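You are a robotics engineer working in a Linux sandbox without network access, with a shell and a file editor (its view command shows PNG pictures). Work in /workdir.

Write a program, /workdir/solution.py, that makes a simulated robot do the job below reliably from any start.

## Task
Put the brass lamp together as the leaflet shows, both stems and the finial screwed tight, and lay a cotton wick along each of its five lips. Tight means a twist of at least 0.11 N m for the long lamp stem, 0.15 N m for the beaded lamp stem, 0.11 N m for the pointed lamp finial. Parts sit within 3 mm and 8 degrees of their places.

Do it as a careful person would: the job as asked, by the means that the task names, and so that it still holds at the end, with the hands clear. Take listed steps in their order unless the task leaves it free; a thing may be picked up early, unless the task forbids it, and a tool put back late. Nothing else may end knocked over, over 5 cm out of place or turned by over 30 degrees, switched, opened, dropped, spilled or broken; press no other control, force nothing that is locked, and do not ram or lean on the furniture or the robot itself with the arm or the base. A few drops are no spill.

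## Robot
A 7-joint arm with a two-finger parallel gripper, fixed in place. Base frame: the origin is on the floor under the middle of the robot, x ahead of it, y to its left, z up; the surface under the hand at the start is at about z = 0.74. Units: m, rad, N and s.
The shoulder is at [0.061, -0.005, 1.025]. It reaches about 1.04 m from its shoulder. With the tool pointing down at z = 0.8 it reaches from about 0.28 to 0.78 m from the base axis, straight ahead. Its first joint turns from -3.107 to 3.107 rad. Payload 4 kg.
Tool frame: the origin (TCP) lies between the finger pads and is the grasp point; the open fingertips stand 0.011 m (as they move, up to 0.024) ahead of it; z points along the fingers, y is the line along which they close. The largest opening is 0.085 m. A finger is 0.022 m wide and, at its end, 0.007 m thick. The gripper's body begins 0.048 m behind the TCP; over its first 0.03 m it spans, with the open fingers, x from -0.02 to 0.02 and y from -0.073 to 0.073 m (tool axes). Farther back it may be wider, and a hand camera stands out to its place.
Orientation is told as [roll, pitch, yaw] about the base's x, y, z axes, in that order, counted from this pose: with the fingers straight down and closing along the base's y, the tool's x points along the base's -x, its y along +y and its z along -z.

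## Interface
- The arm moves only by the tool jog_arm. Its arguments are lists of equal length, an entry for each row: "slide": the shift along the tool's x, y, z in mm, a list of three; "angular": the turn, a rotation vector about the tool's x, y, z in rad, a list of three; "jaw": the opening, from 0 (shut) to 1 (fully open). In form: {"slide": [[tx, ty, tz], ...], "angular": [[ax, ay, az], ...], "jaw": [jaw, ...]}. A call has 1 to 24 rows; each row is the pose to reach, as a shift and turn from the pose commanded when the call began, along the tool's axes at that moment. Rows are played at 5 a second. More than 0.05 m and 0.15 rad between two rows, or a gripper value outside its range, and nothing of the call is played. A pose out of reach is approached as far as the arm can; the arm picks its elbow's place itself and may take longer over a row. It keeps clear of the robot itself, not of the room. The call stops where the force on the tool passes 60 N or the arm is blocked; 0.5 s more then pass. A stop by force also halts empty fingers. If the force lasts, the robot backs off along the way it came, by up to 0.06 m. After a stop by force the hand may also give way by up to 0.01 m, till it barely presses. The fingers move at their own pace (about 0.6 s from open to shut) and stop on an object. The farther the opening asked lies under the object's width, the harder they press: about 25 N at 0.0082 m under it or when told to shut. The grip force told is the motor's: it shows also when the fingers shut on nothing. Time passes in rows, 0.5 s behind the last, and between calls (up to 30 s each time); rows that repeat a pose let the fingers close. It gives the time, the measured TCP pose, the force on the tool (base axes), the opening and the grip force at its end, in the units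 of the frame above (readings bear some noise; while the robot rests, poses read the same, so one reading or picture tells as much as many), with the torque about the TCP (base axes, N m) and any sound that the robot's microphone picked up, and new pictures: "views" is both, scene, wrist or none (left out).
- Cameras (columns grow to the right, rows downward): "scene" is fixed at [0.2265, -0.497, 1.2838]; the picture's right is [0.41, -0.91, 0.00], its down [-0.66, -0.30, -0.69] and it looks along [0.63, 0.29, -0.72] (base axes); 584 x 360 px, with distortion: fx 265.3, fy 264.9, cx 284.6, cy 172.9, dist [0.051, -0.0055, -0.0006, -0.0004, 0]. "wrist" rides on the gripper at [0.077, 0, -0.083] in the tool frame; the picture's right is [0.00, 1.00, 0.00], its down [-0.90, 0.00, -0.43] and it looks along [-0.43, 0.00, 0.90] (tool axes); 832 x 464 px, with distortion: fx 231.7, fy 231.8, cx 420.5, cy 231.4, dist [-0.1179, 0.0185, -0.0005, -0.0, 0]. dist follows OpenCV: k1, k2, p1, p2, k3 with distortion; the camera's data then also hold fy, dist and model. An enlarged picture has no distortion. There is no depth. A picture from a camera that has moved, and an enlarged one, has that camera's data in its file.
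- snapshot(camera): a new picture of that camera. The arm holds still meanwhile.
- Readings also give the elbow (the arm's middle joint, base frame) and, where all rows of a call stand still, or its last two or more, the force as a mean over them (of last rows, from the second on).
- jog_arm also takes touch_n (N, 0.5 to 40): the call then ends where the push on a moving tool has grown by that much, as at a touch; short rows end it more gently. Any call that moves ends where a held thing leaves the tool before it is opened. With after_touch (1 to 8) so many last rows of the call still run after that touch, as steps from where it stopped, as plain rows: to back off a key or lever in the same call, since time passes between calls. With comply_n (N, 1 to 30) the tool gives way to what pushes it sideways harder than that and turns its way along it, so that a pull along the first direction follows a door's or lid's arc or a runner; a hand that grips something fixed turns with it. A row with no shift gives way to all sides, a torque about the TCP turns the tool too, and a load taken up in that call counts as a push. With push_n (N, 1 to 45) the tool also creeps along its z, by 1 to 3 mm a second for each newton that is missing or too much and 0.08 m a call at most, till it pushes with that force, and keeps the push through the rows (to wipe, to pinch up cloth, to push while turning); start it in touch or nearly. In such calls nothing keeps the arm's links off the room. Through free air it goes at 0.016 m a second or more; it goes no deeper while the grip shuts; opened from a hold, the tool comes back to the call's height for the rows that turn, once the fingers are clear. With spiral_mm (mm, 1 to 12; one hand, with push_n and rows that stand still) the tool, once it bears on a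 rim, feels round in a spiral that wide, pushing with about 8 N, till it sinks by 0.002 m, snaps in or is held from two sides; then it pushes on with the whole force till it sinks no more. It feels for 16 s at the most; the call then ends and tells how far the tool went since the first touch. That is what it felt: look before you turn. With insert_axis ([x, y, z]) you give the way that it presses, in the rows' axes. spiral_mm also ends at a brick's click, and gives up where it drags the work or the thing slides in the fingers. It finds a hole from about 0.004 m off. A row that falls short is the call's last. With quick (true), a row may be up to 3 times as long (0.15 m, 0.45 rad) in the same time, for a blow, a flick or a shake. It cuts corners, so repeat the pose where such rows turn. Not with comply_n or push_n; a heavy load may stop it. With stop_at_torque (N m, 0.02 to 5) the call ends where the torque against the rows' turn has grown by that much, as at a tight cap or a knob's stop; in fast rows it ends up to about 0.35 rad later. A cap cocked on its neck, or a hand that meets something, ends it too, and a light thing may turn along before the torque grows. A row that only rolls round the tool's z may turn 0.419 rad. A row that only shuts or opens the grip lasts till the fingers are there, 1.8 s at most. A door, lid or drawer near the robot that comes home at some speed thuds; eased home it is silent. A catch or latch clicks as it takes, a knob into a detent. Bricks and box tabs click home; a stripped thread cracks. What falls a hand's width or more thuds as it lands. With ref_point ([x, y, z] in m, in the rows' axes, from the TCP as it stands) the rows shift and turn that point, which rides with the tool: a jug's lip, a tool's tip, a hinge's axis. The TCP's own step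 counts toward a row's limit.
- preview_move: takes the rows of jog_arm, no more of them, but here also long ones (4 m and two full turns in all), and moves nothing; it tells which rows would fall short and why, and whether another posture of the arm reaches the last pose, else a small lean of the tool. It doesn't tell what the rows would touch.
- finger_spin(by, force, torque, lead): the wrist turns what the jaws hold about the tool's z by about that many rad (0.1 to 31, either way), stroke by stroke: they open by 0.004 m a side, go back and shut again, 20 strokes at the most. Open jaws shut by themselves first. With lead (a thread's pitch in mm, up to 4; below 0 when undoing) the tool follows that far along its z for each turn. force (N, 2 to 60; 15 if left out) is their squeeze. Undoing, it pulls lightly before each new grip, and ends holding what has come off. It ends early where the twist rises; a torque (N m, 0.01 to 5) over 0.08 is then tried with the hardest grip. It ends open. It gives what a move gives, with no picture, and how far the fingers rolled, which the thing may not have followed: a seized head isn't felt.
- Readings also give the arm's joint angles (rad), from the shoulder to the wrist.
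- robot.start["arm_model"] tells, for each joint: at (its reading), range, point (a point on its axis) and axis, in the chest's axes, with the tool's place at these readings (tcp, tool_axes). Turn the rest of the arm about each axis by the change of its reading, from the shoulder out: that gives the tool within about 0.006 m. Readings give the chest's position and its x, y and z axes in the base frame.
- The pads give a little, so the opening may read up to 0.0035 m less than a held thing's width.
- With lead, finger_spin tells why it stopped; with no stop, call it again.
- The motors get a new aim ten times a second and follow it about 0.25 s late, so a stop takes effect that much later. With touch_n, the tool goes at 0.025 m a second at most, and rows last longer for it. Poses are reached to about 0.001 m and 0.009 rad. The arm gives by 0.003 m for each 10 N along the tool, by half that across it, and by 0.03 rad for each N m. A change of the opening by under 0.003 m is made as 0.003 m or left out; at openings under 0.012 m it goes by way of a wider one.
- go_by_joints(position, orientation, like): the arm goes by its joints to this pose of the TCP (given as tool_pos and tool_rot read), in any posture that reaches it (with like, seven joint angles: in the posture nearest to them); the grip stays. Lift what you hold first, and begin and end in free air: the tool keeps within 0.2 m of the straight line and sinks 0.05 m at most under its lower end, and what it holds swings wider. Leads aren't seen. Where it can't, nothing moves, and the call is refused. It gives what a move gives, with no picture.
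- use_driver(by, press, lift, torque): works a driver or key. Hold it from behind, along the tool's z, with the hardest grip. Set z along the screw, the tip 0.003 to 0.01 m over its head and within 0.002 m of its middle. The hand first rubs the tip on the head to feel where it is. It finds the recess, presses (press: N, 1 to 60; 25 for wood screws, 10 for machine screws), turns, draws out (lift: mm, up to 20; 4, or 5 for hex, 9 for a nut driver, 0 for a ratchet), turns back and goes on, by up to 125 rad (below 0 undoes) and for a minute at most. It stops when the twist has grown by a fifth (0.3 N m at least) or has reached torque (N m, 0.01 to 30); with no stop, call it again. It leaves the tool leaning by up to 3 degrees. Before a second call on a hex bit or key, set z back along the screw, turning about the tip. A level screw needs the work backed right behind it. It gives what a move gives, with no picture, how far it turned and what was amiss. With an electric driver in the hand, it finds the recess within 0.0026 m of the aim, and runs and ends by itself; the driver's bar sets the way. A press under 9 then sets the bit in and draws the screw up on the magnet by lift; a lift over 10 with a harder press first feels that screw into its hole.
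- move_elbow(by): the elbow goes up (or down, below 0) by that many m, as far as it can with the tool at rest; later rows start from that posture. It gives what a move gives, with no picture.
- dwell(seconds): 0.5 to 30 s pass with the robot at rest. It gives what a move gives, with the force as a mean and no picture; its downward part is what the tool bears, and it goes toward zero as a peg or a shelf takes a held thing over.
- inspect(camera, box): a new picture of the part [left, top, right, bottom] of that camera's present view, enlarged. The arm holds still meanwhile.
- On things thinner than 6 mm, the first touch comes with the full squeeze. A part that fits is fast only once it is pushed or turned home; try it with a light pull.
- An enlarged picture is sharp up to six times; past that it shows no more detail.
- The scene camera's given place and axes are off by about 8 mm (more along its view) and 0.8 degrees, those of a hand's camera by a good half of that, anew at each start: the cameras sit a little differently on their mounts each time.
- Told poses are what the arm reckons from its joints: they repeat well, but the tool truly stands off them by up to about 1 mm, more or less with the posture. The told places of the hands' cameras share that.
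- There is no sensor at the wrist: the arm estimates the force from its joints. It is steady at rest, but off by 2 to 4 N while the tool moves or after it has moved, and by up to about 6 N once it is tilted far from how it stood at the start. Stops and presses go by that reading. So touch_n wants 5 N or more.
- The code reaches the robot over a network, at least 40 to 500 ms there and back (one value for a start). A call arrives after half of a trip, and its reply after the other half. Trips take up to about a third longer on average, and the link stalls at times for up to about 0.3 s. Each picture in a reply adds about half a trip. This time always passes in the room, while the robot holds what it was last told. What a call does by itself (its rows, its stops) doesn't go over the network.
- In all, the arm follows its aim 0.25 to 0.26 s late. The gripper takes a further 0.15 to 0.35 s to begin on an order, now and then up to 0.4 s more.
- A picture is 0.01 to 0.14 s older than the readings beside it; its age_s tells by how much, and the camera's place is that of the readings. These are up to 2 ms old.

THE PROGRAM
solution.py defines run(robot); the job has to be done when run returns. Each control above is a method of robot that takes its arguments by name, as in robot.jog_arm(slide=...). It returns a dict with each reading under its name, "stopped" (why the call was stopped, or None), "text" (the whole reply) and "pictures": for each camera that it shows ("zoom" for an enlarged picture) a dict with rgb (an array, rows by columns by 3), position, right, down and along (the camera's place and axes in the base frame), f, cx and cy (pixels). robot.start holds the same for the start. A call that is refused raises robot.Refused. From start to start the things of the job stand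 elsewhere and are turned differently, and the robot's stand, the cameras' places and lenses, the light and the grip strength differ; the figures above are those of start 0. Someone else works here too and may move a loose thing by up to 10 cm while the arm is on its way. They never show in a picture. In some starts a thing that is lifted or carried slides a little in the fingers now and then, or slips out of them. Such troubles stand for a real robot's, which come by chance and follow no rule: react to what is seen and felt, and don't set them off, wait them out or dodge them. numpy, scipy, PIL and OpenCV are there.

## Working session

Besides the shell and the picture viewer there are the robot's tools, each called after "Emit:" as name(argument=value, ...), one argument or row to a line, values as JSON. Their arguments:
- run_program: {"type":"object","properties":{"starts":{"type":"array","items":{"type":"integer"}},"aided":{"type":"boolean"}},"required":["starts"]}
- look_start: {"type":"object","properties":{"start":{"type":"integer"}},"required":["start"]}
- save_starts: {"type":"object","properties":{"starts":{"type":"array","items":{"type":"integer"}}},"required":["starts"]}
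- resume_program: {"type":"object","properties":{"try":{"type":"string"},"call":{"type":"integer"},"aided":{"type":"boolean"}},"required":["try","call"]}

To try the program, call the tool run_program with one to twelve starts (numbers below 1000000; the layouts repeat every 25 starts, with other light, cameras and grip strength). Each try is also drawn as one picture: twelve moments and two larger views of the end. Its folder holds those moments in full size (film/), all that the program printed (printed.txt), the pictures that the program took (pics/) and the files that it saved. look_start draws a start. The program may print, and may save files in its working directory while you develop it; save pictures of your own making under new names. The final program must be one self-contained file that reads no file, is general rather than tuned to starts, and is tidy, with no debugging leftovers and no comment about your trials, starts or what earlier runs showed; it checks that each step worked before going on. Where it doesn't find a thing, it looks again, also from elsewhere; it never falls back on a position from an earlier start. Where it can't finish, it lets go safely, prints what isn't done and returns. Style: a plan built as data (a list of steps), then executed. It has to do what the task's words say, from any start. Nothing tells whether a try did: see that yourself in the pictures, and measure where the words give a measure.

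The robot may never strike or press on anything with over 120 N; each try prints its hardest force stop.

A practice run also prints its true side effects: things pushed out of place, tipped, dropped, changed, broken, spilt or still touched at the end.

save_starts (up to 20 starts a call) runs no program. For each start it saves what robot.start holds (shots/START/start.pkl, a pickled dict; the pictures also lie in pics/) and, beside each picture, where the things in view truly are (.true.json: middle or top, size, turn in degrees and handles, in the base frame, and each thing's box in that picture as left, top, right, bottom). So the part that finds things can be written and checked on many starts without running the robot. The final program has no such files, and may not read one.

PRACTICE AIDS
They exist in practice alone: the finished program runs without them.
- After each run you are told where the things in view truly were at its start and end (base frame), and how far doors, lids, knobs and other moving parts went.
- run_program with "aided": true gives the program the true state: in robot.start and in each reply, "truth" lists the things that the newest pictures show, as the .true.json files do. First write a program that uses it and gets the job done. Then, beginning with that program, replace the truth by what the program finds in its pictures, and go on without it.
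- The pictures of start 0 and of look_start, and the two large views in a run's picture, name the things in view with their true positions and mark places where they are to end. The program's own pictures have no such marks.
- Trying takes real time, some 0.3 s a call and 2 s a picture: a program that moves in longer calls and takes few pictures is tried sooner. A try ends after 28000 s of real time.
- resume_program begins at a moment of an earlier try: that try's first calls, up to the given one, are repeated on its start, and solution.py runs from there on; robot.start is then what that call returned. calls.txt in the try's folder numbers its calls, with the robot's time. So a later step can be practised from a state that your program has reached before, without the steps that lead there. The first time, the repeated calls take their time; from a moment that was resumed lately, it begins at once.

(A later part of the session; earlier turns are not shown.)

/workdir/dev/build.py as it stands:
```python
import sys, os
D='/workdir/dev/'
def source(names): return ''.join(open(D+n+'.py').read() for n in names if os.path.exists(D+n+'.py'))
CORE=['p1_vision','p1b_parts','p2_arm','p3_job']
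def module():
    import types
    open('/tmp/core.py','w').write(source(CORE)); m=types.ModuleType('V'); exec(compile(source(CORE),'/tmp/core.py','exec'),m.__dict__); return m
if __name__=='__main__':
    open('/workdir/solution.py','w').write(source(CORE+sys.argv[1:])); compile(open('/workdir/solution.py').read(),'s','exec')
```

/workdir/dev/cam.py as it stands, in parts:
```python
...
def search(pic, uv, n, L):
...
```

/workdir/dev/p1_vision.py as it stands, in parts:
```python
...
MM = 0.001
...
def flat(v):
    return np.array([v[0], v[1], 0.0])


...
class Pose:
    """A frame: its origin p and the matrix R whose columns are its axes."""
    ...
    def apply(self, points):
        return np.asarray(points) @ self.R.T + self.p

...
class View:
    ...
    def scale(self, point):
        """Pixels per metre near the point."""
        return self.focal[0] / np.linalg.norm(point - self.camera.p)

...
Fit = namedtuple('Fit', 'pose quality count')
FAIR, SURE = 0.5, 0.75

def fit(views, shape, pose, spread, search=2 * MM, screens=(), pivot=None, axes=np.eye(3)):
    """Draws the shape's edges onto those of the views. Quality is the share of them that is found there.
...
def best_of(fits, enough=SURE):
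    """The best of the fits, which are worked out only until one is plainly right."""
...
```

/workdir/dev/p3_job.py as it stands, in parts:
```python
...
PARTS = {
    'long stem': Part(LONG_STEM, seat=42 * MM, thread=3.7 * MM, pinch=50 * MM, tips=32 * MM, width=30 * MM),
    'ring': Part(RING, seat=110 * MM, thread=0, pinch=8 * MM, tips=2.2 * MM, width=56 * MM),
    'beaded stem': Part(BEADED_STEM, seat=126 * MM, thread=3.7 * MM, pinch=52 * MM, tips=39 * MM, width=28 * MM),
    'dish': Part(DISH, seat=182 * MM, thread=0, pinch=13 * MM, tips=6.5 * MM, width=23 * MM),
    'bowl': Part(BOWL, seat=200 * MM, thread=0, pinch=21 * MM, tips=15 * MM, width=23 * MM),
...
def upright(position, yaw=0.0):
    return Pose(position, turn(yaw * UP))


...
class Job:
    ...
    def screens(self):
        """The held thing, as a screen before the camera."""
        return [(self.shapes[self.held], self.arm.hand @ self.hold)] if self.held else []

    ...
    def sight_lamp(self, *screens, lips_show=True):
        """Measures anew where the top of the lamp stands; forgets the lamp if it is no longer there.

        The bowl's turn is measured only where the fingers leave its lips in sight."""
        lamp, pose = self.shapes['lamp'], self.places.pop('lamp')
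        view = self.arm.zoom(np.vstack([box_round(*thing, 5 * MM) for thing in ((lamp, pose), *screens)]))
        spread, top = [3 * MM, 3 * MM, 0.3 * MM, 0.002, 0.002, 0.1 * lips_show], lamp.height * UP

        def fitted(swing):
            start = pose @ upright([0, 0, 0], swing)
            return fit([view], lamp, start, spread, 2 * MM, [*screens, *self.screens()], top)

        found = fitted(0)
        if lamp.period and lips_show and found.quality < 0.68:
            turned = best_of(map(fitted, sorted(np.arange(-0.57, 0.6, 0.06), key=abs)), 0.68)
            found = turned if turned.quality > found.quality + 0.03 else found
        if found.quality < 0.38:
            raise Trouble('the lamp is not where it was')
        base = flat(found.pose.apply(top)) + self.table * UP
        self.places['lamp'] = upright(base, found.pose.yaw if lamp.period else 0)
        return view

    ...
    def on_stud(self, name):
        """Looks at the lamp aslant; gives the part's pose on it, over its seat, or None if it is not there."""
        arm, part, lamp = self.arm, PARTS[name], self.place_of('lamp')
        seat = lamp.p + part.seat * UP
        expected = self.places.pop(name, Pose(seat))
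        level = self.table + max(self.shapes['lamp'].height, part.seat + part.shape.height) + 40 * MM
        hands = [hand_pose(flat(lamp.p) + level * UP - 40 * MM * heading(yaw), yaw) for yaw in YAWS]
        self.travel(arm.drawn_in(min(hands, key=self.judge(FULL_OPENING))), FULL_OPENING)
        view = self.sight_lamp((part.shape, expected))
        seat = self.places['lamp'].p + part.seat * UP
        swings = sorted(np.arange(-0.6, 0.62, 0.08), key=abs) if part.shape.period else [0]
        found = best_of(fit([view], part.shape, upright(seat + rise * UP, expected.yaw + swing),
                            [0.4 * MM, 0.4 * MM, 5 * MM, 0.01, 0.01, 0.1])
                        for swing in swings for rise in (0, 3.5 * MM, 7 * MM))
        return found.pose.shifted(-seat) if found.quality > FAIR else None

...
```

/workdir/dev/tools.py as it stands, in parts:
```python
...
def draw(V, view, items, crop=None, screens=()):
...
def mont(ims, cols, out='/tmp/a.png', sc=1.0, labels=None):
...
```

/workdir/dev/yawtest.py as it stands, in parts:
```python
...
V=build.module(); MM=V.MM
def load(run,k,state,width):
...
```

View /tmp/a.png

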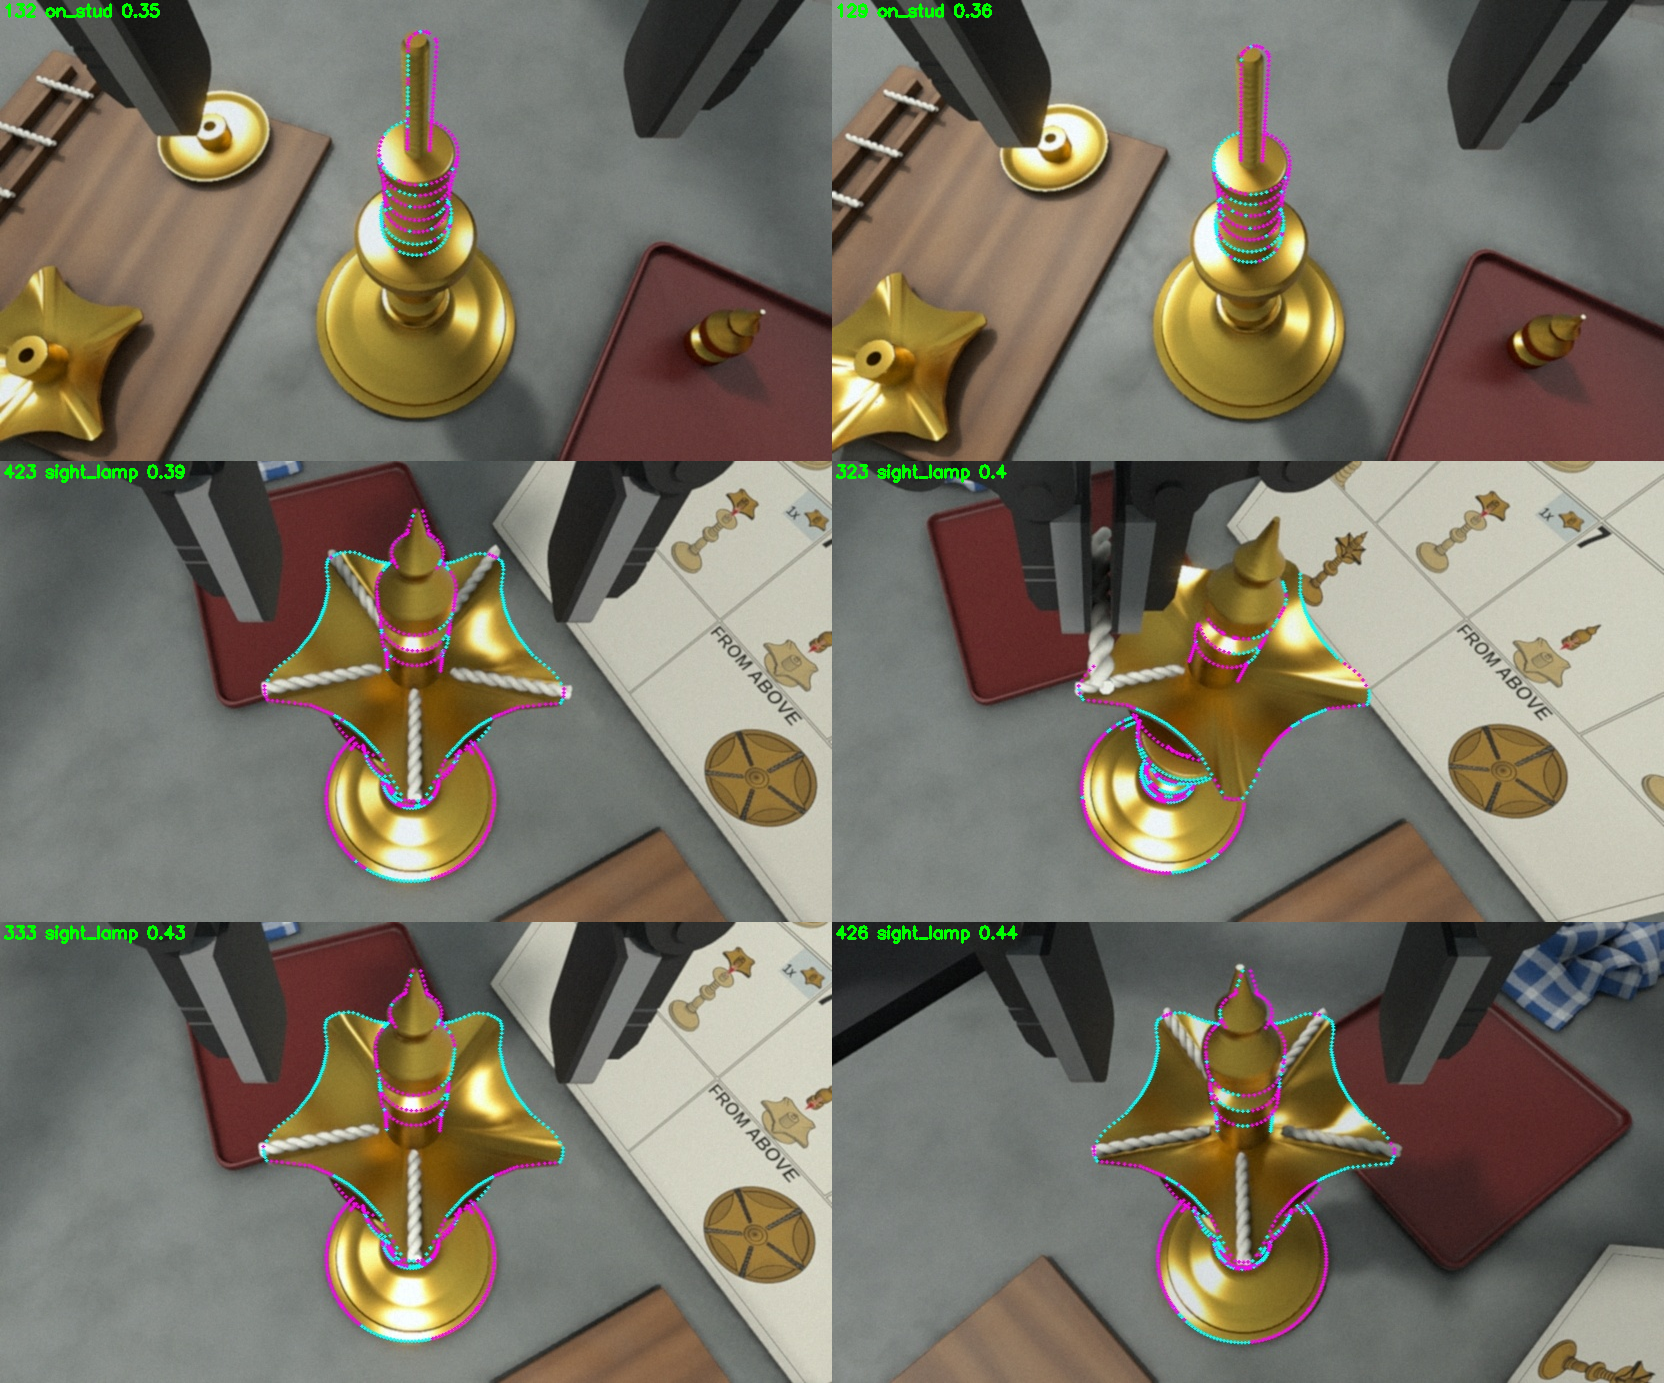

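```bash
cd /workdir; cat > dev/loose.py <<'E'
import sys,re,glob,pickle; sys.path.insert(0,'/workdir/dev')
from yawtest import *
def picmap(run):
    calls=[int(l.split()[0]) for l in open(f'/workdir/runs/{run}/calls.txt') if l.split()[-1]=='inspect']
    pics=sorted(int(f.split('/')[-1][:3]) for f in glob.glob(f'/workdir/runs/{run}/pics/*_zoom.png'))
    assert len(calls)==len(pics),(len(calls),len(pics))
    return dict(zip(calls,pics))
def events(run,pat):
    step=0
    for l in open(f'/workdir/runs/{run}/dbg.txt'):
        m=re.match(r'\[(\d+)\] ===== (\d+)',l)
        if m: step=int(m[2])
        if re.search(pat,l): yield int(re.match(r'\[(\d+)',l)[1]),step,l
if __name__=='__main__':
  for run in sys.argv[1:]:
    pm=picmap(run); print(run)
    for call,step,l in events(run,'sight_lamp LAMP7'):
        if ' x1 ' in l and int(re.search(r' n(\d+)',l)[1])<500: continue
        held=int(re.search(r' n(\d+)',l)[1])<640
        v,lamp,pose=load(run,pm[call],f'/workdir/runs/{run}/state{min(step+1,13)}.pkl',0.005 if held else 0.06)
        top=lamp.height*V.UP; out=[]
        bowl=[p for s,p in lamp.members if s is V.BOWL][0]
        for spread in ([3*MM,3*MM,0.3*MM,0.002,0.002,0.1],[3*MM,3*MM,0.3*MM,0.01,0.01,0.1],[3*MM,3*MM,1.5*MM,0.002,0.002,0.1],[3*MM,3*MM,1.5*MM,0.01,0.01,0.1]):
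            f=V.fit([v],lamp,pose,spread,2*MM,[],top)
            out.append('%.2f (%.1f %.1f %.1f) t%.1f'%(f.quality,*((f.pose.apply(bowl.p)-pose.apply(bowl.p))*1e3),np.degrees(f.pose.tilt)))
        print(call,re.search(r' q(0\.\d+)',l)[1],' | '.join(out))
E
python3 dev/loose.py 056_start63 049_start78 048_start56
```

```text
056_start63
264 0.60 0.60 (0.3 -0.7 0.0) t0.2 | 0.60 (0.3 -0.6 0.1) t0.3 | 0.59 (0.3 -0.7 0.1) t0.2 | 0.65 (-0.1 -0.6 0.8) t0.4
294 0.64 0.63 (-0.0 -0.1 0.1) t0.3 | 0.67 (-0.0 -0.0 0.1) t0.4 | 0.64 (-0.1 -0.2 0.3) t0.3 | 0.67 (-0.1 -0.1 0.3) t0.4
306 0.61 0.60 (-0.1 -0.6 0.0) t0.2 | 0.62 (-0.1 -0.6 0.1) t0.3 | 0.61 (-0.2 -0.6 0.3) t0.2 | 0.64 (-0.5 -0.6 0.9) t0.4
323 0.40 0.48 (0.3 0.6 -0.1) t0.2 | 0.60 (-0.1 1.0 0.0) t0.5 | 0.47 (0.9 0.7 -1.1) t0.1 | 0.61 (-0.2 0.9 0.3) t0.5
333 0.43 0.37 (-0.1 1.1 -0.0) t0.2 | 0.64 (-0.3 1.4 0.2) t0.6 | 0.43 (0.4 1.1 -1.1) t0.2 | 0.65 (-0.4 1.2 0.6) t0.6
346 0.66 0.22 (-0.6 0.2 -0.0) t0.0 | 0.50 (-1.3 -0.2 -0.0) t0.4 | 0.34 (-1.2 -0.5 -0.5) t0.1 | 0.50 (-1.3 -0.3 -0.1) t0.4
356 0.59 0.59 (-1.7 -1.0 0.1) t0.2 | 0.56 (-1.5 -0.9 0.1) t0.3 | 0.58 (-1.7 -0.9 0.3) t0.2 | 0.57 (-1.5 -0.8 0.3) t0.3
371 0.49 0.47 (-0.6 1.8 -0.1) t0.2 | 0.52 (-0.9 1.6 0.1) t0.4 | 0.46 (-0.5 2.2 -0.8) t0.1 | 0.59 (-1.2 1.2 1.0) t0.5
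382 0.45 0.38 (-0.5 1.4 -0.1) t0.2 | 0.48 (-1.2 1.0 0.0) t0.5 | 0.37 (-0.5 1.5 -0.7) t0.2 | 0.51 (-1.2 1.0 0.5) t0.5
398 0.62 0.28 (-0.6 0.5 -0.0) t0.0 | 0.29 (-0.5 0.4 -0.0) t0.1 | 0.28 (-0.6 0.4 -0.2) t0.0 | 0.29 (-0.6 0.3 -0.2) t0.1
409 0.59 0.16 (0.3 0.5 -0.0) t0.0 | 0.17 (0.4 0.1 0.0) t0.1 | 0.17 (0.2 0.4 -0.4) t0.0 | 0.19 (0.2 0.3 -0.6) t0.3
412 0.59 0.17 (-0.1 0.4 -0.0) t0.0 | 0.20 (-0.1 0.5 -0.0) t0.3 | 0.18 (-0.1 0.4 -0.2) t0.0 | 0.20 (-0.1 0.5 -0.0) t0.3
415 0.57 0.57 (-0.9 -0.5 0.1) t0.2 | 0.60 (-0.9 -0.5 0.1) t0.3 | 0.57 (-0.9 -0.4 0.3) t0.2 | 0.60 (-0.9 -0.4 0.3) t0.3
418 0.61 0.61 (0.4 1.0 0.0) t0.2 | 0.62 (0.3 1.0 0.1) t0.3 | 0.61 (0.2 1.0 0.3) t0.2 | 0.65 (-0.0 1.0 0.9) t0.4
423 0.39 0.25 (-0.2 0.8 -0.0) t0.1 | 0.41 (-0.1 1.3 -0.0) t0.6 | 0.25 (0.2 1.0 -0.7) t0.1 | 0.41 (-0.0 1.4 -0.2) t0.5
426 0.44 0.15 (0.2 -0.0 0.0) t0.0 | 0.36 (-0.4 0.9 -0.0) t0.7 | 0.15 (0.3 0.1 0.8) t0.0 | 0.36 (-0.5 1.0 0.0) t0.7
049_start78
226 0.62 0.66 (-0.2 1.1 0.2) t0.2 | 0.67 (-0.1 1.0 0.2) t0.3 | 0.67 (-0.3 1.3 0.7) t0.2 | 0.66 (-0.2 1.1 0.5) t0.3
255 0.59 0.59 (-0.3 1.3 0.1) t0.1 | 0.62 (-0.1 1.1 0.0) t0.3 | 0.59 (-0.5 1.4 0.5) t0.1 | 0.61 (-0.2 1.1 0.1) t0.3
257 0.60 0.60 (-1.0 1.4 -0.0) t0.1 | 0.63 (-0.5 0.8 0.0) t0.4 | 0.59 (-1.1 1.2 0.5) t0.1 | 0.64 (-0.4 0.8 -0.0) t0.4
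266 0.65 0.64 (-0.2 1.0 0.2) t0.2 | 0.64 (-0.2 1.0 0.2) t0.3 | 0.66 (-0.4 1.2 0.8) t0.2 | 0.66 (-0.3 1.1 0.6) t0.3
284 0.61 0.54 (0.5 -0.6 0.1) t0.1 | 0.59 (0.8 -0.7 0.1) t0.2 | 0.59 (0.2 -0.5 1.2) t0.1 | 0.59 (0.5 -0.6 0.8) t0.1
286 0.61 0.62 (0.2 -0.4 -0.0) t0.0 | 0.63 (0.8 -0.2 -0.0) t0.3 | 0.62 (0.3 -0.3 -0.5) t0.0 | 0.65 (0.9 -0.1 -0.6) t0.3
296 0.61 0.58 (0.6 -0.0 0.1) t0.1 | 0.60 (0.7 0.1 0.1) t0.2 | 0.59 (0.3 -0.1 1.0) t0.1 | 0.61 (0.5 -0.0 0.6) t0.2
309 0.68 0.43 (1.8 1.4 0.1) t0.1 | 0.47 (1.0 1.3 0.0) t0.4 | 0.65 (1.9 2.1 1.4) t0.1 | 0.49 (1.4 1.4 1.2) t0.4
321 0.59 0.30 (0.7 1.1 0.0) t0.0 | 0.38 (0.2 0.3 0.1) t0.7 | 0.27 (0.6 1.4 1.1) t0.0 | 0.38 (0.3 0.5 0.3) t0.7
337 0.61 0.55 (2.1 -0.3 0.1) t0.1 | 0.48 (1.5 -0.2 -0.0) t0.2 | 0.61 (2.0 -0.7 0.9) t0.0 | 0.48 (1.5 -0.1 -0.2) t0.3
348 0.55 0.42 (1.6 -0.8 -0.0) t0.1 | 0.38 (0.2 0.3 -0.0) t0.6 | 0.40 (1.6 -0.8 0.4) t0.1 | 0.39 (0.2 0.3 -0.1) t0.6
362 0.65 0.21 (0.4 0.7 0.0) t0.0 | 0.54 (1.1 1.1 -0.0) t0.4 | 0.28 (1.1 0.9 0.5) t0.0 | 0.55 (1.4 1.1 0.3) t0.4
373 0.60 0.58 (2.2 1.1 -0.1) t0.0 | 0.49 (1.6 0.9 -0.0) t0.2 | 0.60 (2.1 1.1 -0.4) t0.1 | 0.49 (1.5 0.9 -0.0) t0.3
376 0.60 0.59 (2.3 1.0 -0.1) t0.1 | 0.49 (1.6 0.8 -0.0) t0.3 | 0.59 (2.1 1.0 -0.4) t0.1 | 0.48 (1.4 0.7 0.0) t0.3
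379 0.55 0.59 (1.3 1.3 0.0) t0.1 | 0.60 (1.3 1.2 -0.0) t0.2 | 0.55 (1.2 1.6 0.5) t0.1 | 0.60 (1.3 1.1 -0.2) t0.2
382 0.60 0.59 (0.5 0.3 0.2) t0.1 | 0.63 (0.8 0.1 0.1) t0.3 | 0.62 (0.1 0.6 0.9) t0.0 | 0.65 (0.7 0.1 0.3) t0.3
387 0.56 0.57 (1.3 -0.4 0.1) t0.1 | 0.58 (1.4 -0.3 0.0) t0.2 | 0.57 (1.0 -0.4 0.9) t0.1 | 0.57 (1.3 -0.3 0.3) t0.2
390 0.56 0.43 (1.7 -0.4 0.0) t0.1 | 0.39 (0.7 0.5 -0.0) t0.5 | 0.43 (1.7 -0.6 0.3) t0.1 | 0.39 (0.6 0.6 -0.3) t0.5
048_start56
260 0.58 0.58 (-0.6 -0.1 -0.0) t0.2 | 0.76 (-0.5 -0.1 -0.1) t0.5 | 0.59 (-0.5 -0.2 -0.2) t0.2 | 0.76 (-0.4 -0.2 -0.4) t0.5
288 0.68 0.68 (-0.5 -0.3 0.2) t0.2 | 0.72 (-0.5 -0.3 0.1) t0.3 | 0.70 (-0.8 -0.2 0.7) t0.1 | 0.74 (-0.6 -0.2 0.4) t0.3
290 0.57 0.47 (-0.7 -0.9 0.0) t0.1 | 0.56 (-0.2 -1.0 0.0) t0.5 | 0.48 (-0.7 -0.6 0.6) t0.1 | 0.56 (-0.3 -0.9 0.2) t0.5
301 0.59 0.55 (-0.9 -0.5 -0.0) t0.2 | 0.77 (-0.9 -0.5 -0.1) t0.5 | 0.53 (-0.8 -0.5 -0.2) t0.1 | 0.78 (-0.8 -0.5 -0.3) t0.5
306 0.68 0.67 (-0.1 0.4 0.3) t0.2 | 0.70 (0.1 0.4 0.1) t0.3 | 0.71 (-0.7 0.1 1.2) t0.1 | 0.72 (-0.2 0.3 0.5) t0.3
326 0.68 0.66 (-0.0 0.4 0.2) t0.2 | 0.67 (0.1 0.4 0.1) t0.3 | 0.65 (-0.5 0.4 0.9) t0.1 | 0.67 (-0.2 0.4 0.6) t0.3
328 0.62 0.62 (-0.3 0.4 -0.0) t0.0 | 0.67 (0.2 0.8 -0.0) t0.3 | 0.63 (-0.1 0.5 -0.7) t0.0 | 0.66 (0.4 0.8 -0.5) t0.3
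340 0.68 0.67 (-0.1 0.7 0.3) t0.2 | 0.70 (0.2 0.7 0.2) t0.3 | 0.67 (-0.5 0.4 1.1) t0.1 | 0.70 (-0.1 0.6 0.7) t0.3
351 0.68 0.68 (-0.3 0.4 0.2) t0.2 | 0.70 (-0.1 0.4 0.1) t0.3 | 0.70 (-0.9 0.1 1.0) t0.1 | 0.71 (-0.3 0.4 0.4) t0.3
355 0.67 0.68 (-1.7 0.0 -0.0) t0.2 | 0.53 (-1.6 0.1 0.1) t0.4 | 0.68 (-1.7 -0.0 -0.1) t0.2 | 0.53 (-1.5 0.2 0.3) t0.4
369 0.71 0.70 (-1.7 -0.2 0.1) t0.2 | 0.72 (-1.6 -0.3 0.0) t0.3 | 0.72 (-1.8 -0.0 0.5) t0.1 | 0.43 (-1.4 -0.2 -0.1) t0.3
382 0.64 0.29 (-0.5 0.1 -0.0) t0.0 | 0.31 (-0.9 0.1 -0.0) t0.2 | 0.30 (-0.8 -0.1 -1.1) t0.0 | 0.37 (-1.2 -0.1 -1.1) t0.3
386 0.58 0.70 (-0.9 1.0 -0.0) t0.0 | 0.63 (-0.7 0.6 0.0) t0.1 | 0.69 (-0.9 1.1 -0.3) t0.1 | 0.64 (-0.8 0.6 0.2) t0.1
398 0.58 0.59 (-0.8 1.4 0.1) t0.1 | 0.55 (-0.4 1.1 0.1) t0.2 | 0.63 (-1.0 1.1 0.9) t0.0 | 0.59 (-0.8 1.0 0.8) t0.1
408 0.52 0.60 (-0.6 1.4 0.1) t0.1 | 0.61 (-0.5 1.5 0.1) t0.2 | 0.60 (-0.6 1.3 0.3) t0.1 | 0.61 (-0.5 1.4 0.2) t0.2
418 0.59 0.60 (-0.8 0.7 0.0) t0.0 | 0.59 (-0.8 0.7 0.0) t0.0 | 0.60 (-0.8 0.7 0.1) t0.0 | 0.60 (-0.8 0.6 0.2) t0.1
421 0.67 0.57 (-1.5 0.9 -0.1) t0.1 | 0.60 (-1.2 0.8 0.0) t0.3 | 0.61 (-1.7 1.0 -0.6) t0.1 | 0.55 (-0.8 0.6 -0.3) t0.5
443 0.68 0.38 (-1.4 0.5 -0.0) t0.1 | 0.36 (-1.1 0.2 0.0) t0.4 | 0.39 (-1.5 0.6 -0.4) t0.1 | 0.34 (-1.1 0.2 0.2) t0.4
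457 0.68 0.57 (-1.6 0.8 -0.1) t0.2 | 0.63 (-1.4 0.7 -0.0) t0.3 | 0.59 (-1.8 0.8 -0.6) t0.1 | 0.64 (-1.5 0.7 -0.3) t0.3
460 0.68 0.57 (-1.7 0.8 -0.1) t0.1 | 0.61 (-1.4 0.7 -0.0) t0.3 | 0.60 (-1.9 0.8 -0.5) t0.1 | 0.61 (-1.5 0.7 -0.3) t0.3
463 0.61 0.35 (-1.0 0.1 0.2) t0.1 | 0.65 (-1.4 -0.8 0.0) t0.4 | 0.41 (-0.8 0.5 1.5) t0.0 | 0.56 (-1.0 0.1 1.0) t0.5
472 0.64 0.35 (-0.9 0.1 0.1) t0.1 | 0.64 (-1.1 -0.0 0.0) t0.5 | 0.40 (-0.7 0.5 1.5) t0.0 | 0.65 (-1.0 0.1 0.6) t0.5
475 0.59 0.69 (-0.4 -1.0 0.0) t0.1 | 0.70 (-0.3 -0.9 0.0) t0.3 | 0.68 (-0.5 -0.9 0.5) t0.1 | 0.71 (-0.3 -0.9 0.2) t0.2
480 0.63 0.52 (0.6 0.7 0.1) t0.1 | 0.54 (0.6 0.8 0.2) t0.1 | 0.68 (0.3 0.8 1.6) t0.1 | 0.68 (0.4 0.8 1.5) t0.1
483 0.60 0.68 (-0.7 2.0 -0.0) t0.0 | 0.57 (-0.3 1.4 -0.0) t0.2 | 0.68 (-0.7 2.2 -0.4) t0.0 | 0.57 (-0.4 1.5 -0.1) t0.1
```

```bash
cd /workdir; cat > /tmp/t.py <<'E'
import sys; sys.path.insert(0,'/workdir/dev')
from loose import *
run='056_start63'; pm=picmap(run); ims=[]
for call in (409,426):
    v,lamp,pose=load(run,pm[call],f'/workdir/runs/{run}/state13.pkl',0.06)
    print(call,pm[call],pose.p*1e3,np.degrees(pose.yaw), v.scale(pose.p), v.grain)
    top=lamp.height*V.UP
    for sw in (0,-0.03,0.03,-0.09,0.09):
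        f=V.fit([v],lamp,pose@V.upright([0,0,0],sw),[3*MM,3*MM,0.3*MM,0.002,0.002,0.1],2*MM,[],top)
        print('  ',sw,'%.2f'%f.quality,f.pose.p*1e3,np.degrees(f.pose.yaw))
    f=V.fit([v],lamp,pose,[3*MM,3*MM,0.3*MM,0.002,0.002,0.1],2*MM,[],top)
    ims+= [tools.draw(V,v,[(lamp,pose)]),tools.draw(V,v,[(lamp,f.pose)])]
tools.mont(ims,2)
E
python3 /tmp/t.py; cat runs/056_start63/pics/$(ls runs/056_start63/pics | grep zoom.json | tail -1)
```

```text
409 451 [584.136 156.197 738.404] 9.516840637678095 1276.1877321016277 2.003745
   0 0.16 [584.405 156.65  738.376] 9.066161840549057
   -0.03 0.18 [583.933 156.712 738.389] 6.607575514209069
   0.03 0.19 [584.05  156.156 738.413] 10.826188068137892
   -0.09 0.18 [583.622 156.11  738.384] 4.494984852871383
   0.09 0.15 [583.938 156.385 738.389] 14.126460052782745
426 469 [584.136 156.197 738.404] 9.516840637678095 1286.4858267742984 1.9628881
   0 0.15 [584.471 156.15  738.418] 9.788728391987735
   -0.03 0.20 [583.231 156.679 738.399] 8.2347300287438
   0.03 0.17 [584.301 157.283 738.465] 10.52097822724474
   -0.09 0.14 [584.077 156.608 738.384] 4.346859577736002
   0.09 0.18 [584.535 155.872 738.395] 13.926918044989238
{"position": [0.665, 0.0755, 1.1484], "right": [-0.714, -0.7002, 0.0024], "down": [-0.6319, 0.6458, 0.4285], "along": [-0.3017, 0.3044, -0.9035], "f": 1188.1, "cx": 421.6, "cy": 337.9, "age_s": 0.049}
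```

View /tmp/a.png

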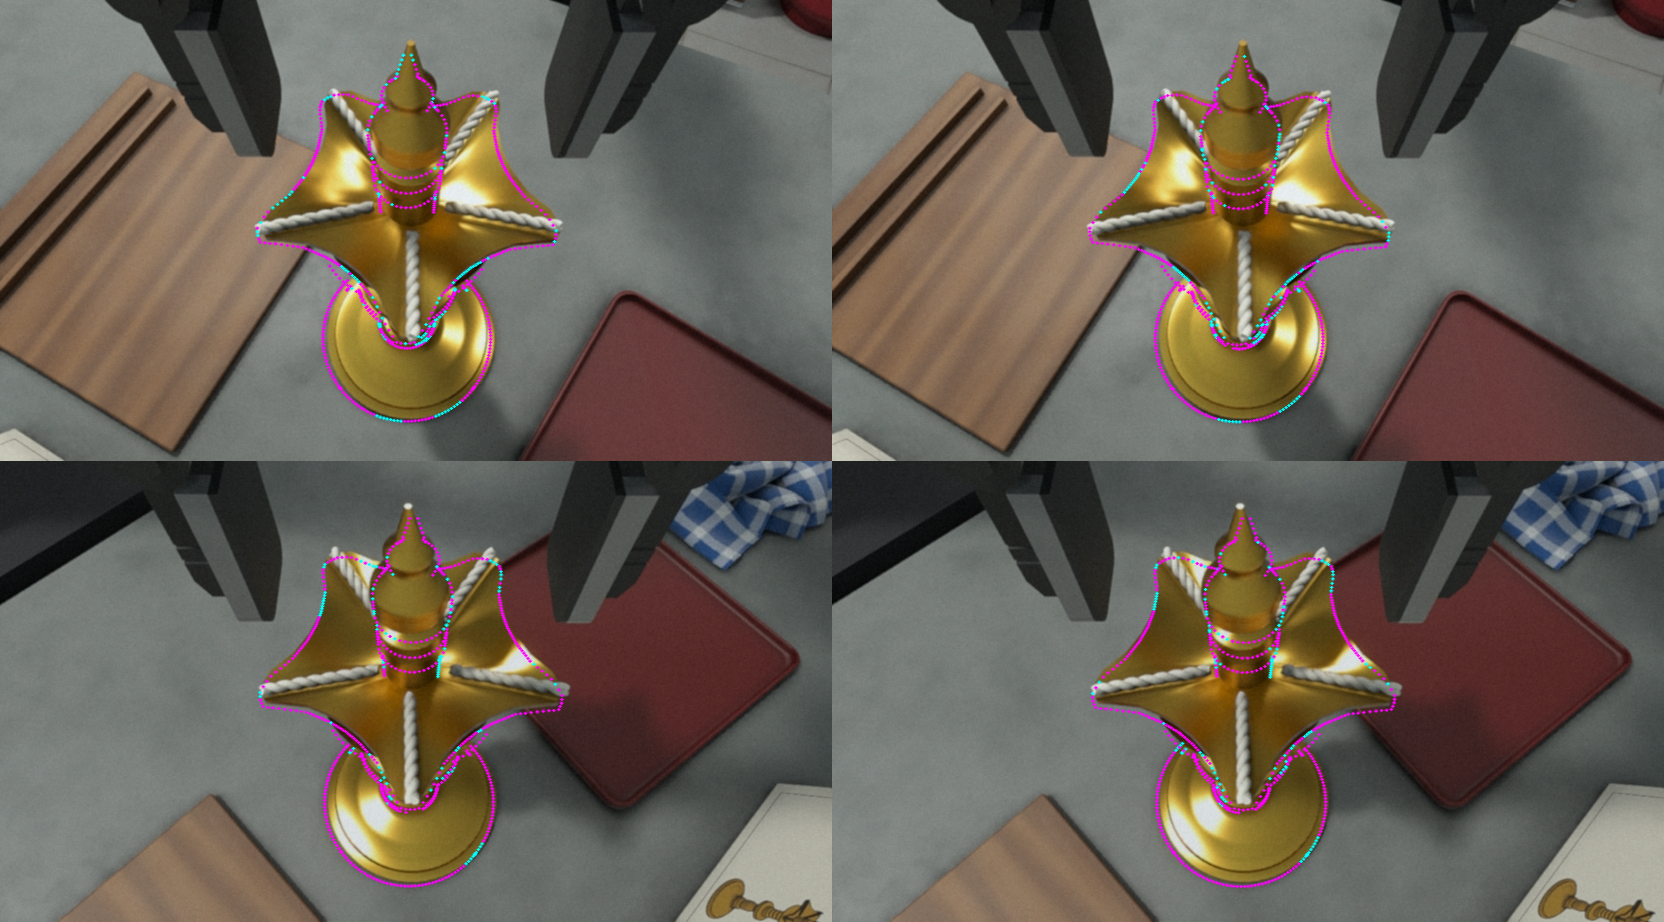

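```bash
cd /workdir; cat > /tmp/t.py <<'E'
import sys; sys.path.insert(0,'/workdir/dev')
from loose import *
UP=V.UP; names=list(V.PARTS)
def on(v,part,seat,yaw0=0):
    swings = sorted(np.arange(-0.6, 0.62, 0.08), key=abs) if part.shape.period else [0]
    f=V.best_of(V.fit([v],part.shape,V.upright(seat+r*UP,yaw0+s),[0.4*MM,0.4*MM,5*MM,0.01,0.01,0.1]) for s in swings for r in (0,3.5*MM,7*MM))
    g=V.fit([v],part.shape,f.pose,[1*MM,1*MM,1*MM,0.03,0.03,0.1])
    return '%.2f z%.1f -> %.2f z%.1f t%.1f'%(f.quality,(f.pose.p-seat)[2]*1e3,g.quality,(g.pose.p-seat)[2]*1e3,np.degrees(g.pose.tilt))
for run in ('056_start63','049_start78','048_start56','049_start59'):
    pm=picmap(run); print(run)
    for call,step,l in events(run,r'\] on_stud [A-Z]'):
        if not 2<=step<=7: continue
        v,lamp,pose=load(run,pm[call],f'/workdir/runs/{run}/state{step}.pkl',0.085)
        part=V.PARTS[names[step-2]]
        f=V.fit([v],lamp,pose,[3*MM,3*MM,0.3*MM,0.002,0.002,0],2*MM,[(part.shape,V.Pose(pose.p+part.seat*UP))],lamp.height*UP)
        base=V.flat(f.pose.apply(lamp.height*UP))+pose.p[2]*UP
        s='%d %s %s | %s'%(call,names[step-2],re.search(r' q(0\.\d+)',l)[1],on(v,part,base+part.seat*UP))
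        if step<7:
            nxt=V.PARTS[names[step-1]]; s+=' | absent %s: %s'%(names[step-1],on(v,nxt,base+nxt.seat*UP))
        print(s)
E
python3 /tmp/t.py
```

```text
056_start63
60 long stem 0.60 | 0.59 z4.6 -> 0.67 z4.2 t0.8 | absent ring: 0.04 z4.4 -> 0.04 z4.6 t0.2
72 long stem 0.57 | 0.60 z1.0 -> 0.63 z0.6 t0.7 | absent ring: 0.07 z7.6 -> 0.10 z7.6 t0.2
101 ring 0.83 | 0.31 z4.6 -> 0.41 z4.1 t1.4 | absent beaded stem: 0.05 z-1.4 -> 0.05 z-1.4 t0.3
129 beaded stem 0.36 | 0.50 z9.7 -> 0.55 z9.5 t0.6 | absent dish: 0.08 z1.1 -> 0.09 z1.1 t0.1
132 beaded stem 0.35 | 0.49 z9.8 -> 0.53 z9.6 t0.6 | absent dish: 0.10 z2.9 -> 0.09 z2.9 t0.2
163 beaded stem 0.58 | 0.50 z9.8 -> 0.54 z9.6 t0.7 | absent dish: 0.07 z2.8 -> 0.09 z2.7 t0.1
176 beaded stem 0.56 | 0.49 z6.5 -> 0.48 z6.3 t0.5 | absent dish: 0.08 z6.4 -> 0.09 z6.4 t0.3
200 dish 0.71 | 0.27 z3.6 -> 0.46 z3.2 t1.3 | absent bowl: 0.09 z3.7 -> 0.09 z3.6 t0.2
223 bowl 0.76 | 0.58 z2.7 -> 0.66 z2.2 t0.2 | absent finial: 0.21 z6.7 -> 0.19 z6.7 t0.1
249 finial 0.80 | 0.22 z1.2 -> 0.24 z1.4 t1.0
261 finial 0.74 | 0.24 z1.8 -> 0.21 z1.8 t0.2
049_start78
60 long stem 0.71 | 0.72 z3.9 -> 0.77 z3.5 t0.4 | absent ring: 0.07 z5.8 -> 0.05 z5.8 t0.1
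72 long stem 0.72 | 0.74 z0.5 -> 0.77 z0.0 t0.4 | absent ring: 0.07 z6.9 -> 0.10 z6.9 t0.3
100 ring 0.83 | 0.11 z-0.2 -> 0.81 z-0.3 t0.3 | absent beaded stem: 0.06 z-0.4 -> 0.08 z-0.6 t0.5
127 beaded stem 0.66 | 0.16 z-0.4 -> 0.32 z-0.2 t1.4 | absent dish: 0.07 z-0.6 -> 0.10 z-0.6 t0.3
140 beaded stem 0.66 | 0.19 z4.0 -> 0.19 z4.1 t0.2 | absent dish: 0.06 z-0.5 -> 0.07 z-0.6 t0.2
166 dish 0.73 | 0.42 z-2.4 -> 0.50 z-2.4 t1.2 | absent bowl: 0.08 z1.7 -> 0.11 z1.9 t0.2
189 bowl 0.70 | 0.44 z-2.6 -> 0.53 z-1.9 t1.4 | absent finial: 0.16 z-1.5 -> 0.19 z-1.7 t0.1
214 finial 0.77 | 0.22 z-0.8 -> 0.19 z-0.8 t0.2
223 finial 0.73 | 0.25 z-3.0 -> 0.58 z-2.5 t1.2
048_start56
61 long stem 0.78 | 0.78 z4.2 -> 0.81 z3.8 t0.1 | absent ring: 0.07 z1.0 -> 0.10 z0.9 t0.2
72 long stem 0.78 | 0.78 z0.6 -> 0.79 z0.3 t0.1 | absent ring: 0.09 z2.4 -> 0.10 z2.4 t0.1
100 ring 0.90 | 0.44 z2.7 -> 0.69 z1.7 t0.8 | absent beaded stem: 0.08 z6.0 -> 0.09 z6.0 t0.2
127 beaded stem 0.69 | 0.59 z9.3 -> 0.62 z9.3 t0.3 | absent dish: 0.12 z6.3 -> 0.11 z6.2 t0.1
137 beaded stem 0.73 | 0.61 z5.2 -> 0.61 z5.0 t0.4 | absent dish: 0.10 z0.7 -> 0.11 z0.7 t0.1
168 dish 0.75 | 0.39 z2.7 -> 0.55 z2.1 t0.9 | absent bowl: 0.12 z0.9 -> 0.12 z0.9 t0.4
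182 bowl 0.10 | 0.11 z0.5 -> 0.11 z0.6 t0.3 | absent finial: 0.08 z0.1 -> 0.09 z0.1 t0.2
218 bowl 0.76 | 0.62 z1.8 -> 0.65 z1.9 t0.5 | absent finial: 0.21 z5.0 -> 0.23 z4.9 t0.4
244 finial 0.92 | 0.90 z8.3 -> 0.90 z8.4 t0.1
257 finial 0.81 | 0.81 z1.7 -> 0.81 z1.7 t0.2
049_start59
65 long stem 0.79 | 0.34 z8.6 -> 0.57 z8.3 t0.4 | absent ring: 0.08 z3.7 -> 0.09 z3.7 t0.3
75 long stem 0.83 | 0.46 z5.6 -> 0.55 z5.2 t0.3 | absent ring: 0.08 z9.6 -> 0.10 z9.6 t0.1
102 ring 0.92 | 0.15 z3.5 -> 0.62 z2.6 t1.0 | absent beaded stem: 0.06 z3.5 -> 0.06 z3.4 t0.1
131 beaded stem 0.82 | 0.21 z4.0 -> 0.23 z4.0 t0.9 | absent dish: 0.11 z3.5 -> 0.10 z3.4 t0.1
141 beaded stem 0.76 | 0.21 z6.6 -> 0.41 z6.7 t1.9 | absent dish: 0.09 z-0.0 -> 0.15 z-0.0 t0.2
170 dish 0.77 | 0.18 z3.1 -> 0.50 z3.1 t1.2 | absent bowl: 0.09 z3.7 -> 0.10 z3.7 t0.2
198 bowl 0.84 | 0.29 z3.5 -> 0.58 z2.3 t0.6 | absent finial: 0.25 z3.8 -> 0.22 z3.8 t0.4
223 finial 0.90 | 0.20 z4.6 -> 0.22 z4.5 t0.4
240 finial 0.82 | 0.24 z0.8 -> 0.18 z0.9 t0.3
```

```bash
cd /workdir; python3 - <<'E'
p='dev/p3_job.py'; s=open(p).read()
def rep(a,b):
    global s
    assert s.count(a)==1,a
    s=s.replace(a,b)
rep("""        spread, top = [3 * MM, 3 * MM, 0.3 * MM, 0.002, 0.002, 0.1 * lips_show], lamp.height * UP

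        def fitted(swing):
            start = pose @ upright([0, 0, 0], swing)
            return fit([view], lamp, start, spread, 2 * MM, [*screens, *self.screens()], top)

        found = fitted(0)
        if lamp.period and lips_show and found.quality < 0.68:
            turned = best_of(map(fitted, sorted(np.arange(-0.57, 0.6, 0.06), key=abs)), 0.68)
            found = turned if turned.quality > found.quality + 0.03 else found
        if found.quality < 0.38:
""","""        top = min(lamp.height, PARTS['finial'].seat) * UP

        def fitted(start, lean=0.002):
            spread = [3 * MM, 3 * MM, 0.3 * MM, lean, lean, 0.1 * lips_show]
            return fit([view], lamp, start, spread, 2 * MM, [*screens, *self.screens()], top)

        found = fitted(pose)
        if lamp.period and lips_show and found.quality < 0.68:
            swings = sorted(np.arange(-0.57, 0.6, 0.06), key=abs)
            turned = best_of((fitted(pose @ upright([0, 0, 0], swing)) for swing in swings), 0.68)
            found = turned if turned.quality > found.quality + 0.03 else found
        if found.quality < DOUBTFUL:
            found = best_of([found, fitted(found.pose, lean=0.01)])
        if found.quality < 0.38:
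""")
rep("""        found = best_of(fit([view], part.shape, upright(seat + rise * UP, expected.yaw + swing),
                            [0.4 * MM, 0.4 * MM, 5 * MM, 0.01, 0.01, 0.1])
                        for swing in swings for rise in (0, 3.5 * MM, 7 * MM))
        return""","""        starts = [upright(seat + rise * UP, expected.yaw + swing) for swing in swings for rise in (0, 3.5 * MM, 7 * MM)]

        def fits(play, lean):
            return (fit([view], part.shape, start, [play, play, 5 * MM, lean, lean, 0.1]) for start in starts)

        found = best_of(fits(0.4 * MM, 0.01))
        if found.quality < DOUBTFUL:
            found = best_of(itertools.chain([found], fits(1.2 * MM, 0.03)))
        return""")
open(p,'w').write(s)
p='dev/p1_vision.py'; s=open(p).read()
rep("FAIR, SURE = 0.5, 0.75","FAIR, DOUBTFUL, SURE = 0.5, 0.56, 0.75")
open(p,'w').write(s)
E
python3 dev/build.py; awk 'length>120' solution.py; python3 dev/build.py dbg
```

```text
(no output)
```

Emit:
run_program(
  starts=[63,78,56],
  aided=true,
)

```text
start 63: the program ran to its end; ended at 1158 s after 445 calls; force stops 0; side effects: none; picture: runs/057_start63/film.png
truly, at the start (base frame, m): lamp foot middle [0.582, 0.157, 0.765], turned -81.0 degrees; lamp ring middle [0.553, 0.443, 0.752], turned 82.0 degrees; round drip dish middle [0.509, -0.028, 0.757], turned -57.0 degrees; star oil bowl middle [0.698, -0.04, 0.761], turned -95.0 degrees; cotton wick middle [0.513, -0.153, 0.76], turned -90.0 degrees; cotton wick middle [0.559, -0.153, 0.76], turned -90.0 degrees; cotton wick middle [0.605, -0.153, 0.76], turned -90.0 degrees; long lamp stem middle [0.656, 0.317, 0.79], turned 82.0 degrees; beaded lamp stem middle [0.672, 0.426, 0.798], turned 82.0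 degrees; pointed lamp finial middle [0.537, 0.334, 0.777], turned 82.0 degrees; wick board middle [0.605, -0.075, 0.749], turned -90.0 degrees; lamp stem tray middle [0.605, 0.38, 0.746], turned -98.0 degrees
truly, at the end (base frame, m): lamp foot middle [0.583, 0.157, 0.765], turned -81.0 degrees; lamp ring middle [0.583, 0.158, 0.858], turned -49.0 degrees; round drip dish middle [0.583, 0.158, 0.931], turned 51.0 degrees; star oil bowl middle [0.588, 0.159, 0.953], turned -75.0 degrees; cotton wick middle [0.621, 0.169, 0.952], turned 15.0 degrees; cotton wick middle [0.604, 0.125, 0.952], turned 125.0 degrees; cotton wick middle [0.585, 0.196, 0.952], turned 87.0 degrees; cotton wick middle [0.558, 0.128, 0.952], turned 52.0 degrees; cotton wick middle [0.548, 0.172, 0.952], turned 159.0 degrees; long lamp stem middle [0.583, 0.157, 0.828], turned 70.0 degrees; beaded lamp stem middle [0.583, 0.157, 0.92], turned 45.0 degrees; pointed lamp finial middle [0.583, 0.157, 0.999], turned -147.0 degrees
3 troubles; slide the dish on: the dish does not go onto the stud

start 78: the program ran to its end; ended at 1073 s after 401 calls; force stops 0; side effects: none; picture: runs/057_start78/film.png
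truly, at the start (base frame, m): lamp foot middle [0.601, -0.012, 0.765], turned -91.0 degrees; lamp ring middle [0.514, 0.254, 0.752], turned 100.0 degrees; round drip dish middle [0.492, -0.194, 0.757], turned 6.0 degrees; star oil bowl middle [0.665, -0.175, 0.761], turned -90.0 degrees; cotton wick middle [0.513, -0.303, 0.76], turned -90.0 degrees; cotton wick middle [0.559, -0.303, 0.76], turned -90.0 degrees; cotton wick middle [0.605, -0.303, 0.76], turned -90.0 degrees; cotton wick middle [0.651, -0.303, 0.76], turned -90.0 degrees; long lamp stem middle [0.651, 0.166, 0.79], turned 100.0 degrees; beaded lamp stem middle [0.632, 0.275, 0.798], turned 100.0 degrees; pointed lamp finial middle [0.533, 0.146, 0.777], turned 100.0 degrees; folded red t-shirt middle [0.412, -0.719, 0.771], turned -89.0 degrees; folded teal t-shirt middle [0.415, -0.714, 0.75], turned -91.0 degrees; wick board middle [0.605, -0.225, 0.749], turned -90.0 degrees
truly, at the end (base frame, m): lamp foot middle [0.601, -0.012, 0.765], turned -91.0 degrees; lamp ring middle [0.601, -0.012, 0.858], turned 40.0 degrees; round drip dish middle [0.601, -0.013, 0.931], turned 17.0 degrees; star oil bowl middle [0.604, -0.008, 0.953], turned -26.0 degrees; cotton wick middle [0.609, -0.052, 0.952], turned -81.0 degrees; cotton wick middle [0.618, 0.024, 0.952], turned 63.0 degrees; cotton wick middle [0.567, -0.032, 0.952], turned 28.0 degrees; cotton wick middle [0.571, 0.013, 0.952], turned 136.0 degrees; cotton wick middle [0.64, -0.019, 0.952], turned -7.0 degrees; long lamp stem middle [0.601, -0.012, 0.828], turned 91.0 degrees; beaded lamp stem middle [0.601, -0.012, 0.92], turned 58.0 degrees; pointed lamp finial middle [0.601, -0.012, 0.999], turned -137.0 degrees
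0 troubles;

start 56: the program ran to its end; ended at 1241 s after 416 calls; force stops 0; side effects: none; picture: runs/057_start56/film.png
truly, at the start (base frame, m): lamp foot middle [0.59, -0.109, 0.765], turned -11.0 degrees; lamp ring middle [0.586, 0.163, 0.752], turned 91.0 degrees; round drip dish middle [0.547, -0.274, 0.757], turned -38.0 degrees; star oil bowl middle [0.728, -0.306, 0.761], turned -172.0 degrees; cotton wick middle [0.557, -0.404, 0.76], turned -92.0 degrees; cotton wick middle [0.603, -0.405, 0.76], turned -92.0 degrees; cotton wick middle [0.649, -0.406, 0.76], turned -92.0 degrees; cotton wick middle [0.695, -0.408, 0.76], turned -92.0 degrees; cotton wick middle [0.741, -0.409, 0.76], turned -92.0 degrees; long lamp stem middle [0.707, 0.054, 0.79], turned 91.0 degrees; beaded lamp stem middle [0.706, 0.164, 0.798], turned 91.0 degrees; pointed lamp finial middle [0.587, 0.053, 0.777], turned 91.0 degrees
truly, at the end (base frame, m): lamp foot middle [0.59, -0.109, 0.765], turned -11.0 degrees; lamp ring middle [0.59, -0.109, 0.858], turned 36.0 degrees; round drip dish middle [0.59, -0.109, 0.931], turned -19.0 degrees; star oil bowl middle [0.591, -0.114, 0.953], turned -175.0 degrees; cotton wick middle [0.61, -0.075, 0.952], turned 59.0 degrees; cotton wick middle [0.552, -0.126, 0.952], turned -160.0 degrees; cotton wick middle [0.629, -0.118, 0.952], turned 167.0 degrees; cotton wick middle [0.594, -0.149, 0.952], turned 95.0 degrees; cotton wick middle [0.563, -0.079, 0.952], turned -47.0 degrees; long lamp stem middle [0.59, -0.109, 0.828], turned 81.0 degrees; beaded lamp stem middle [0.59, -0.109, 0.92], turned 49.0 degrees; pointed lamp finial middle [0.59, -0.109, 0.999], turned -140.0 degrees
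0 troubles;
```

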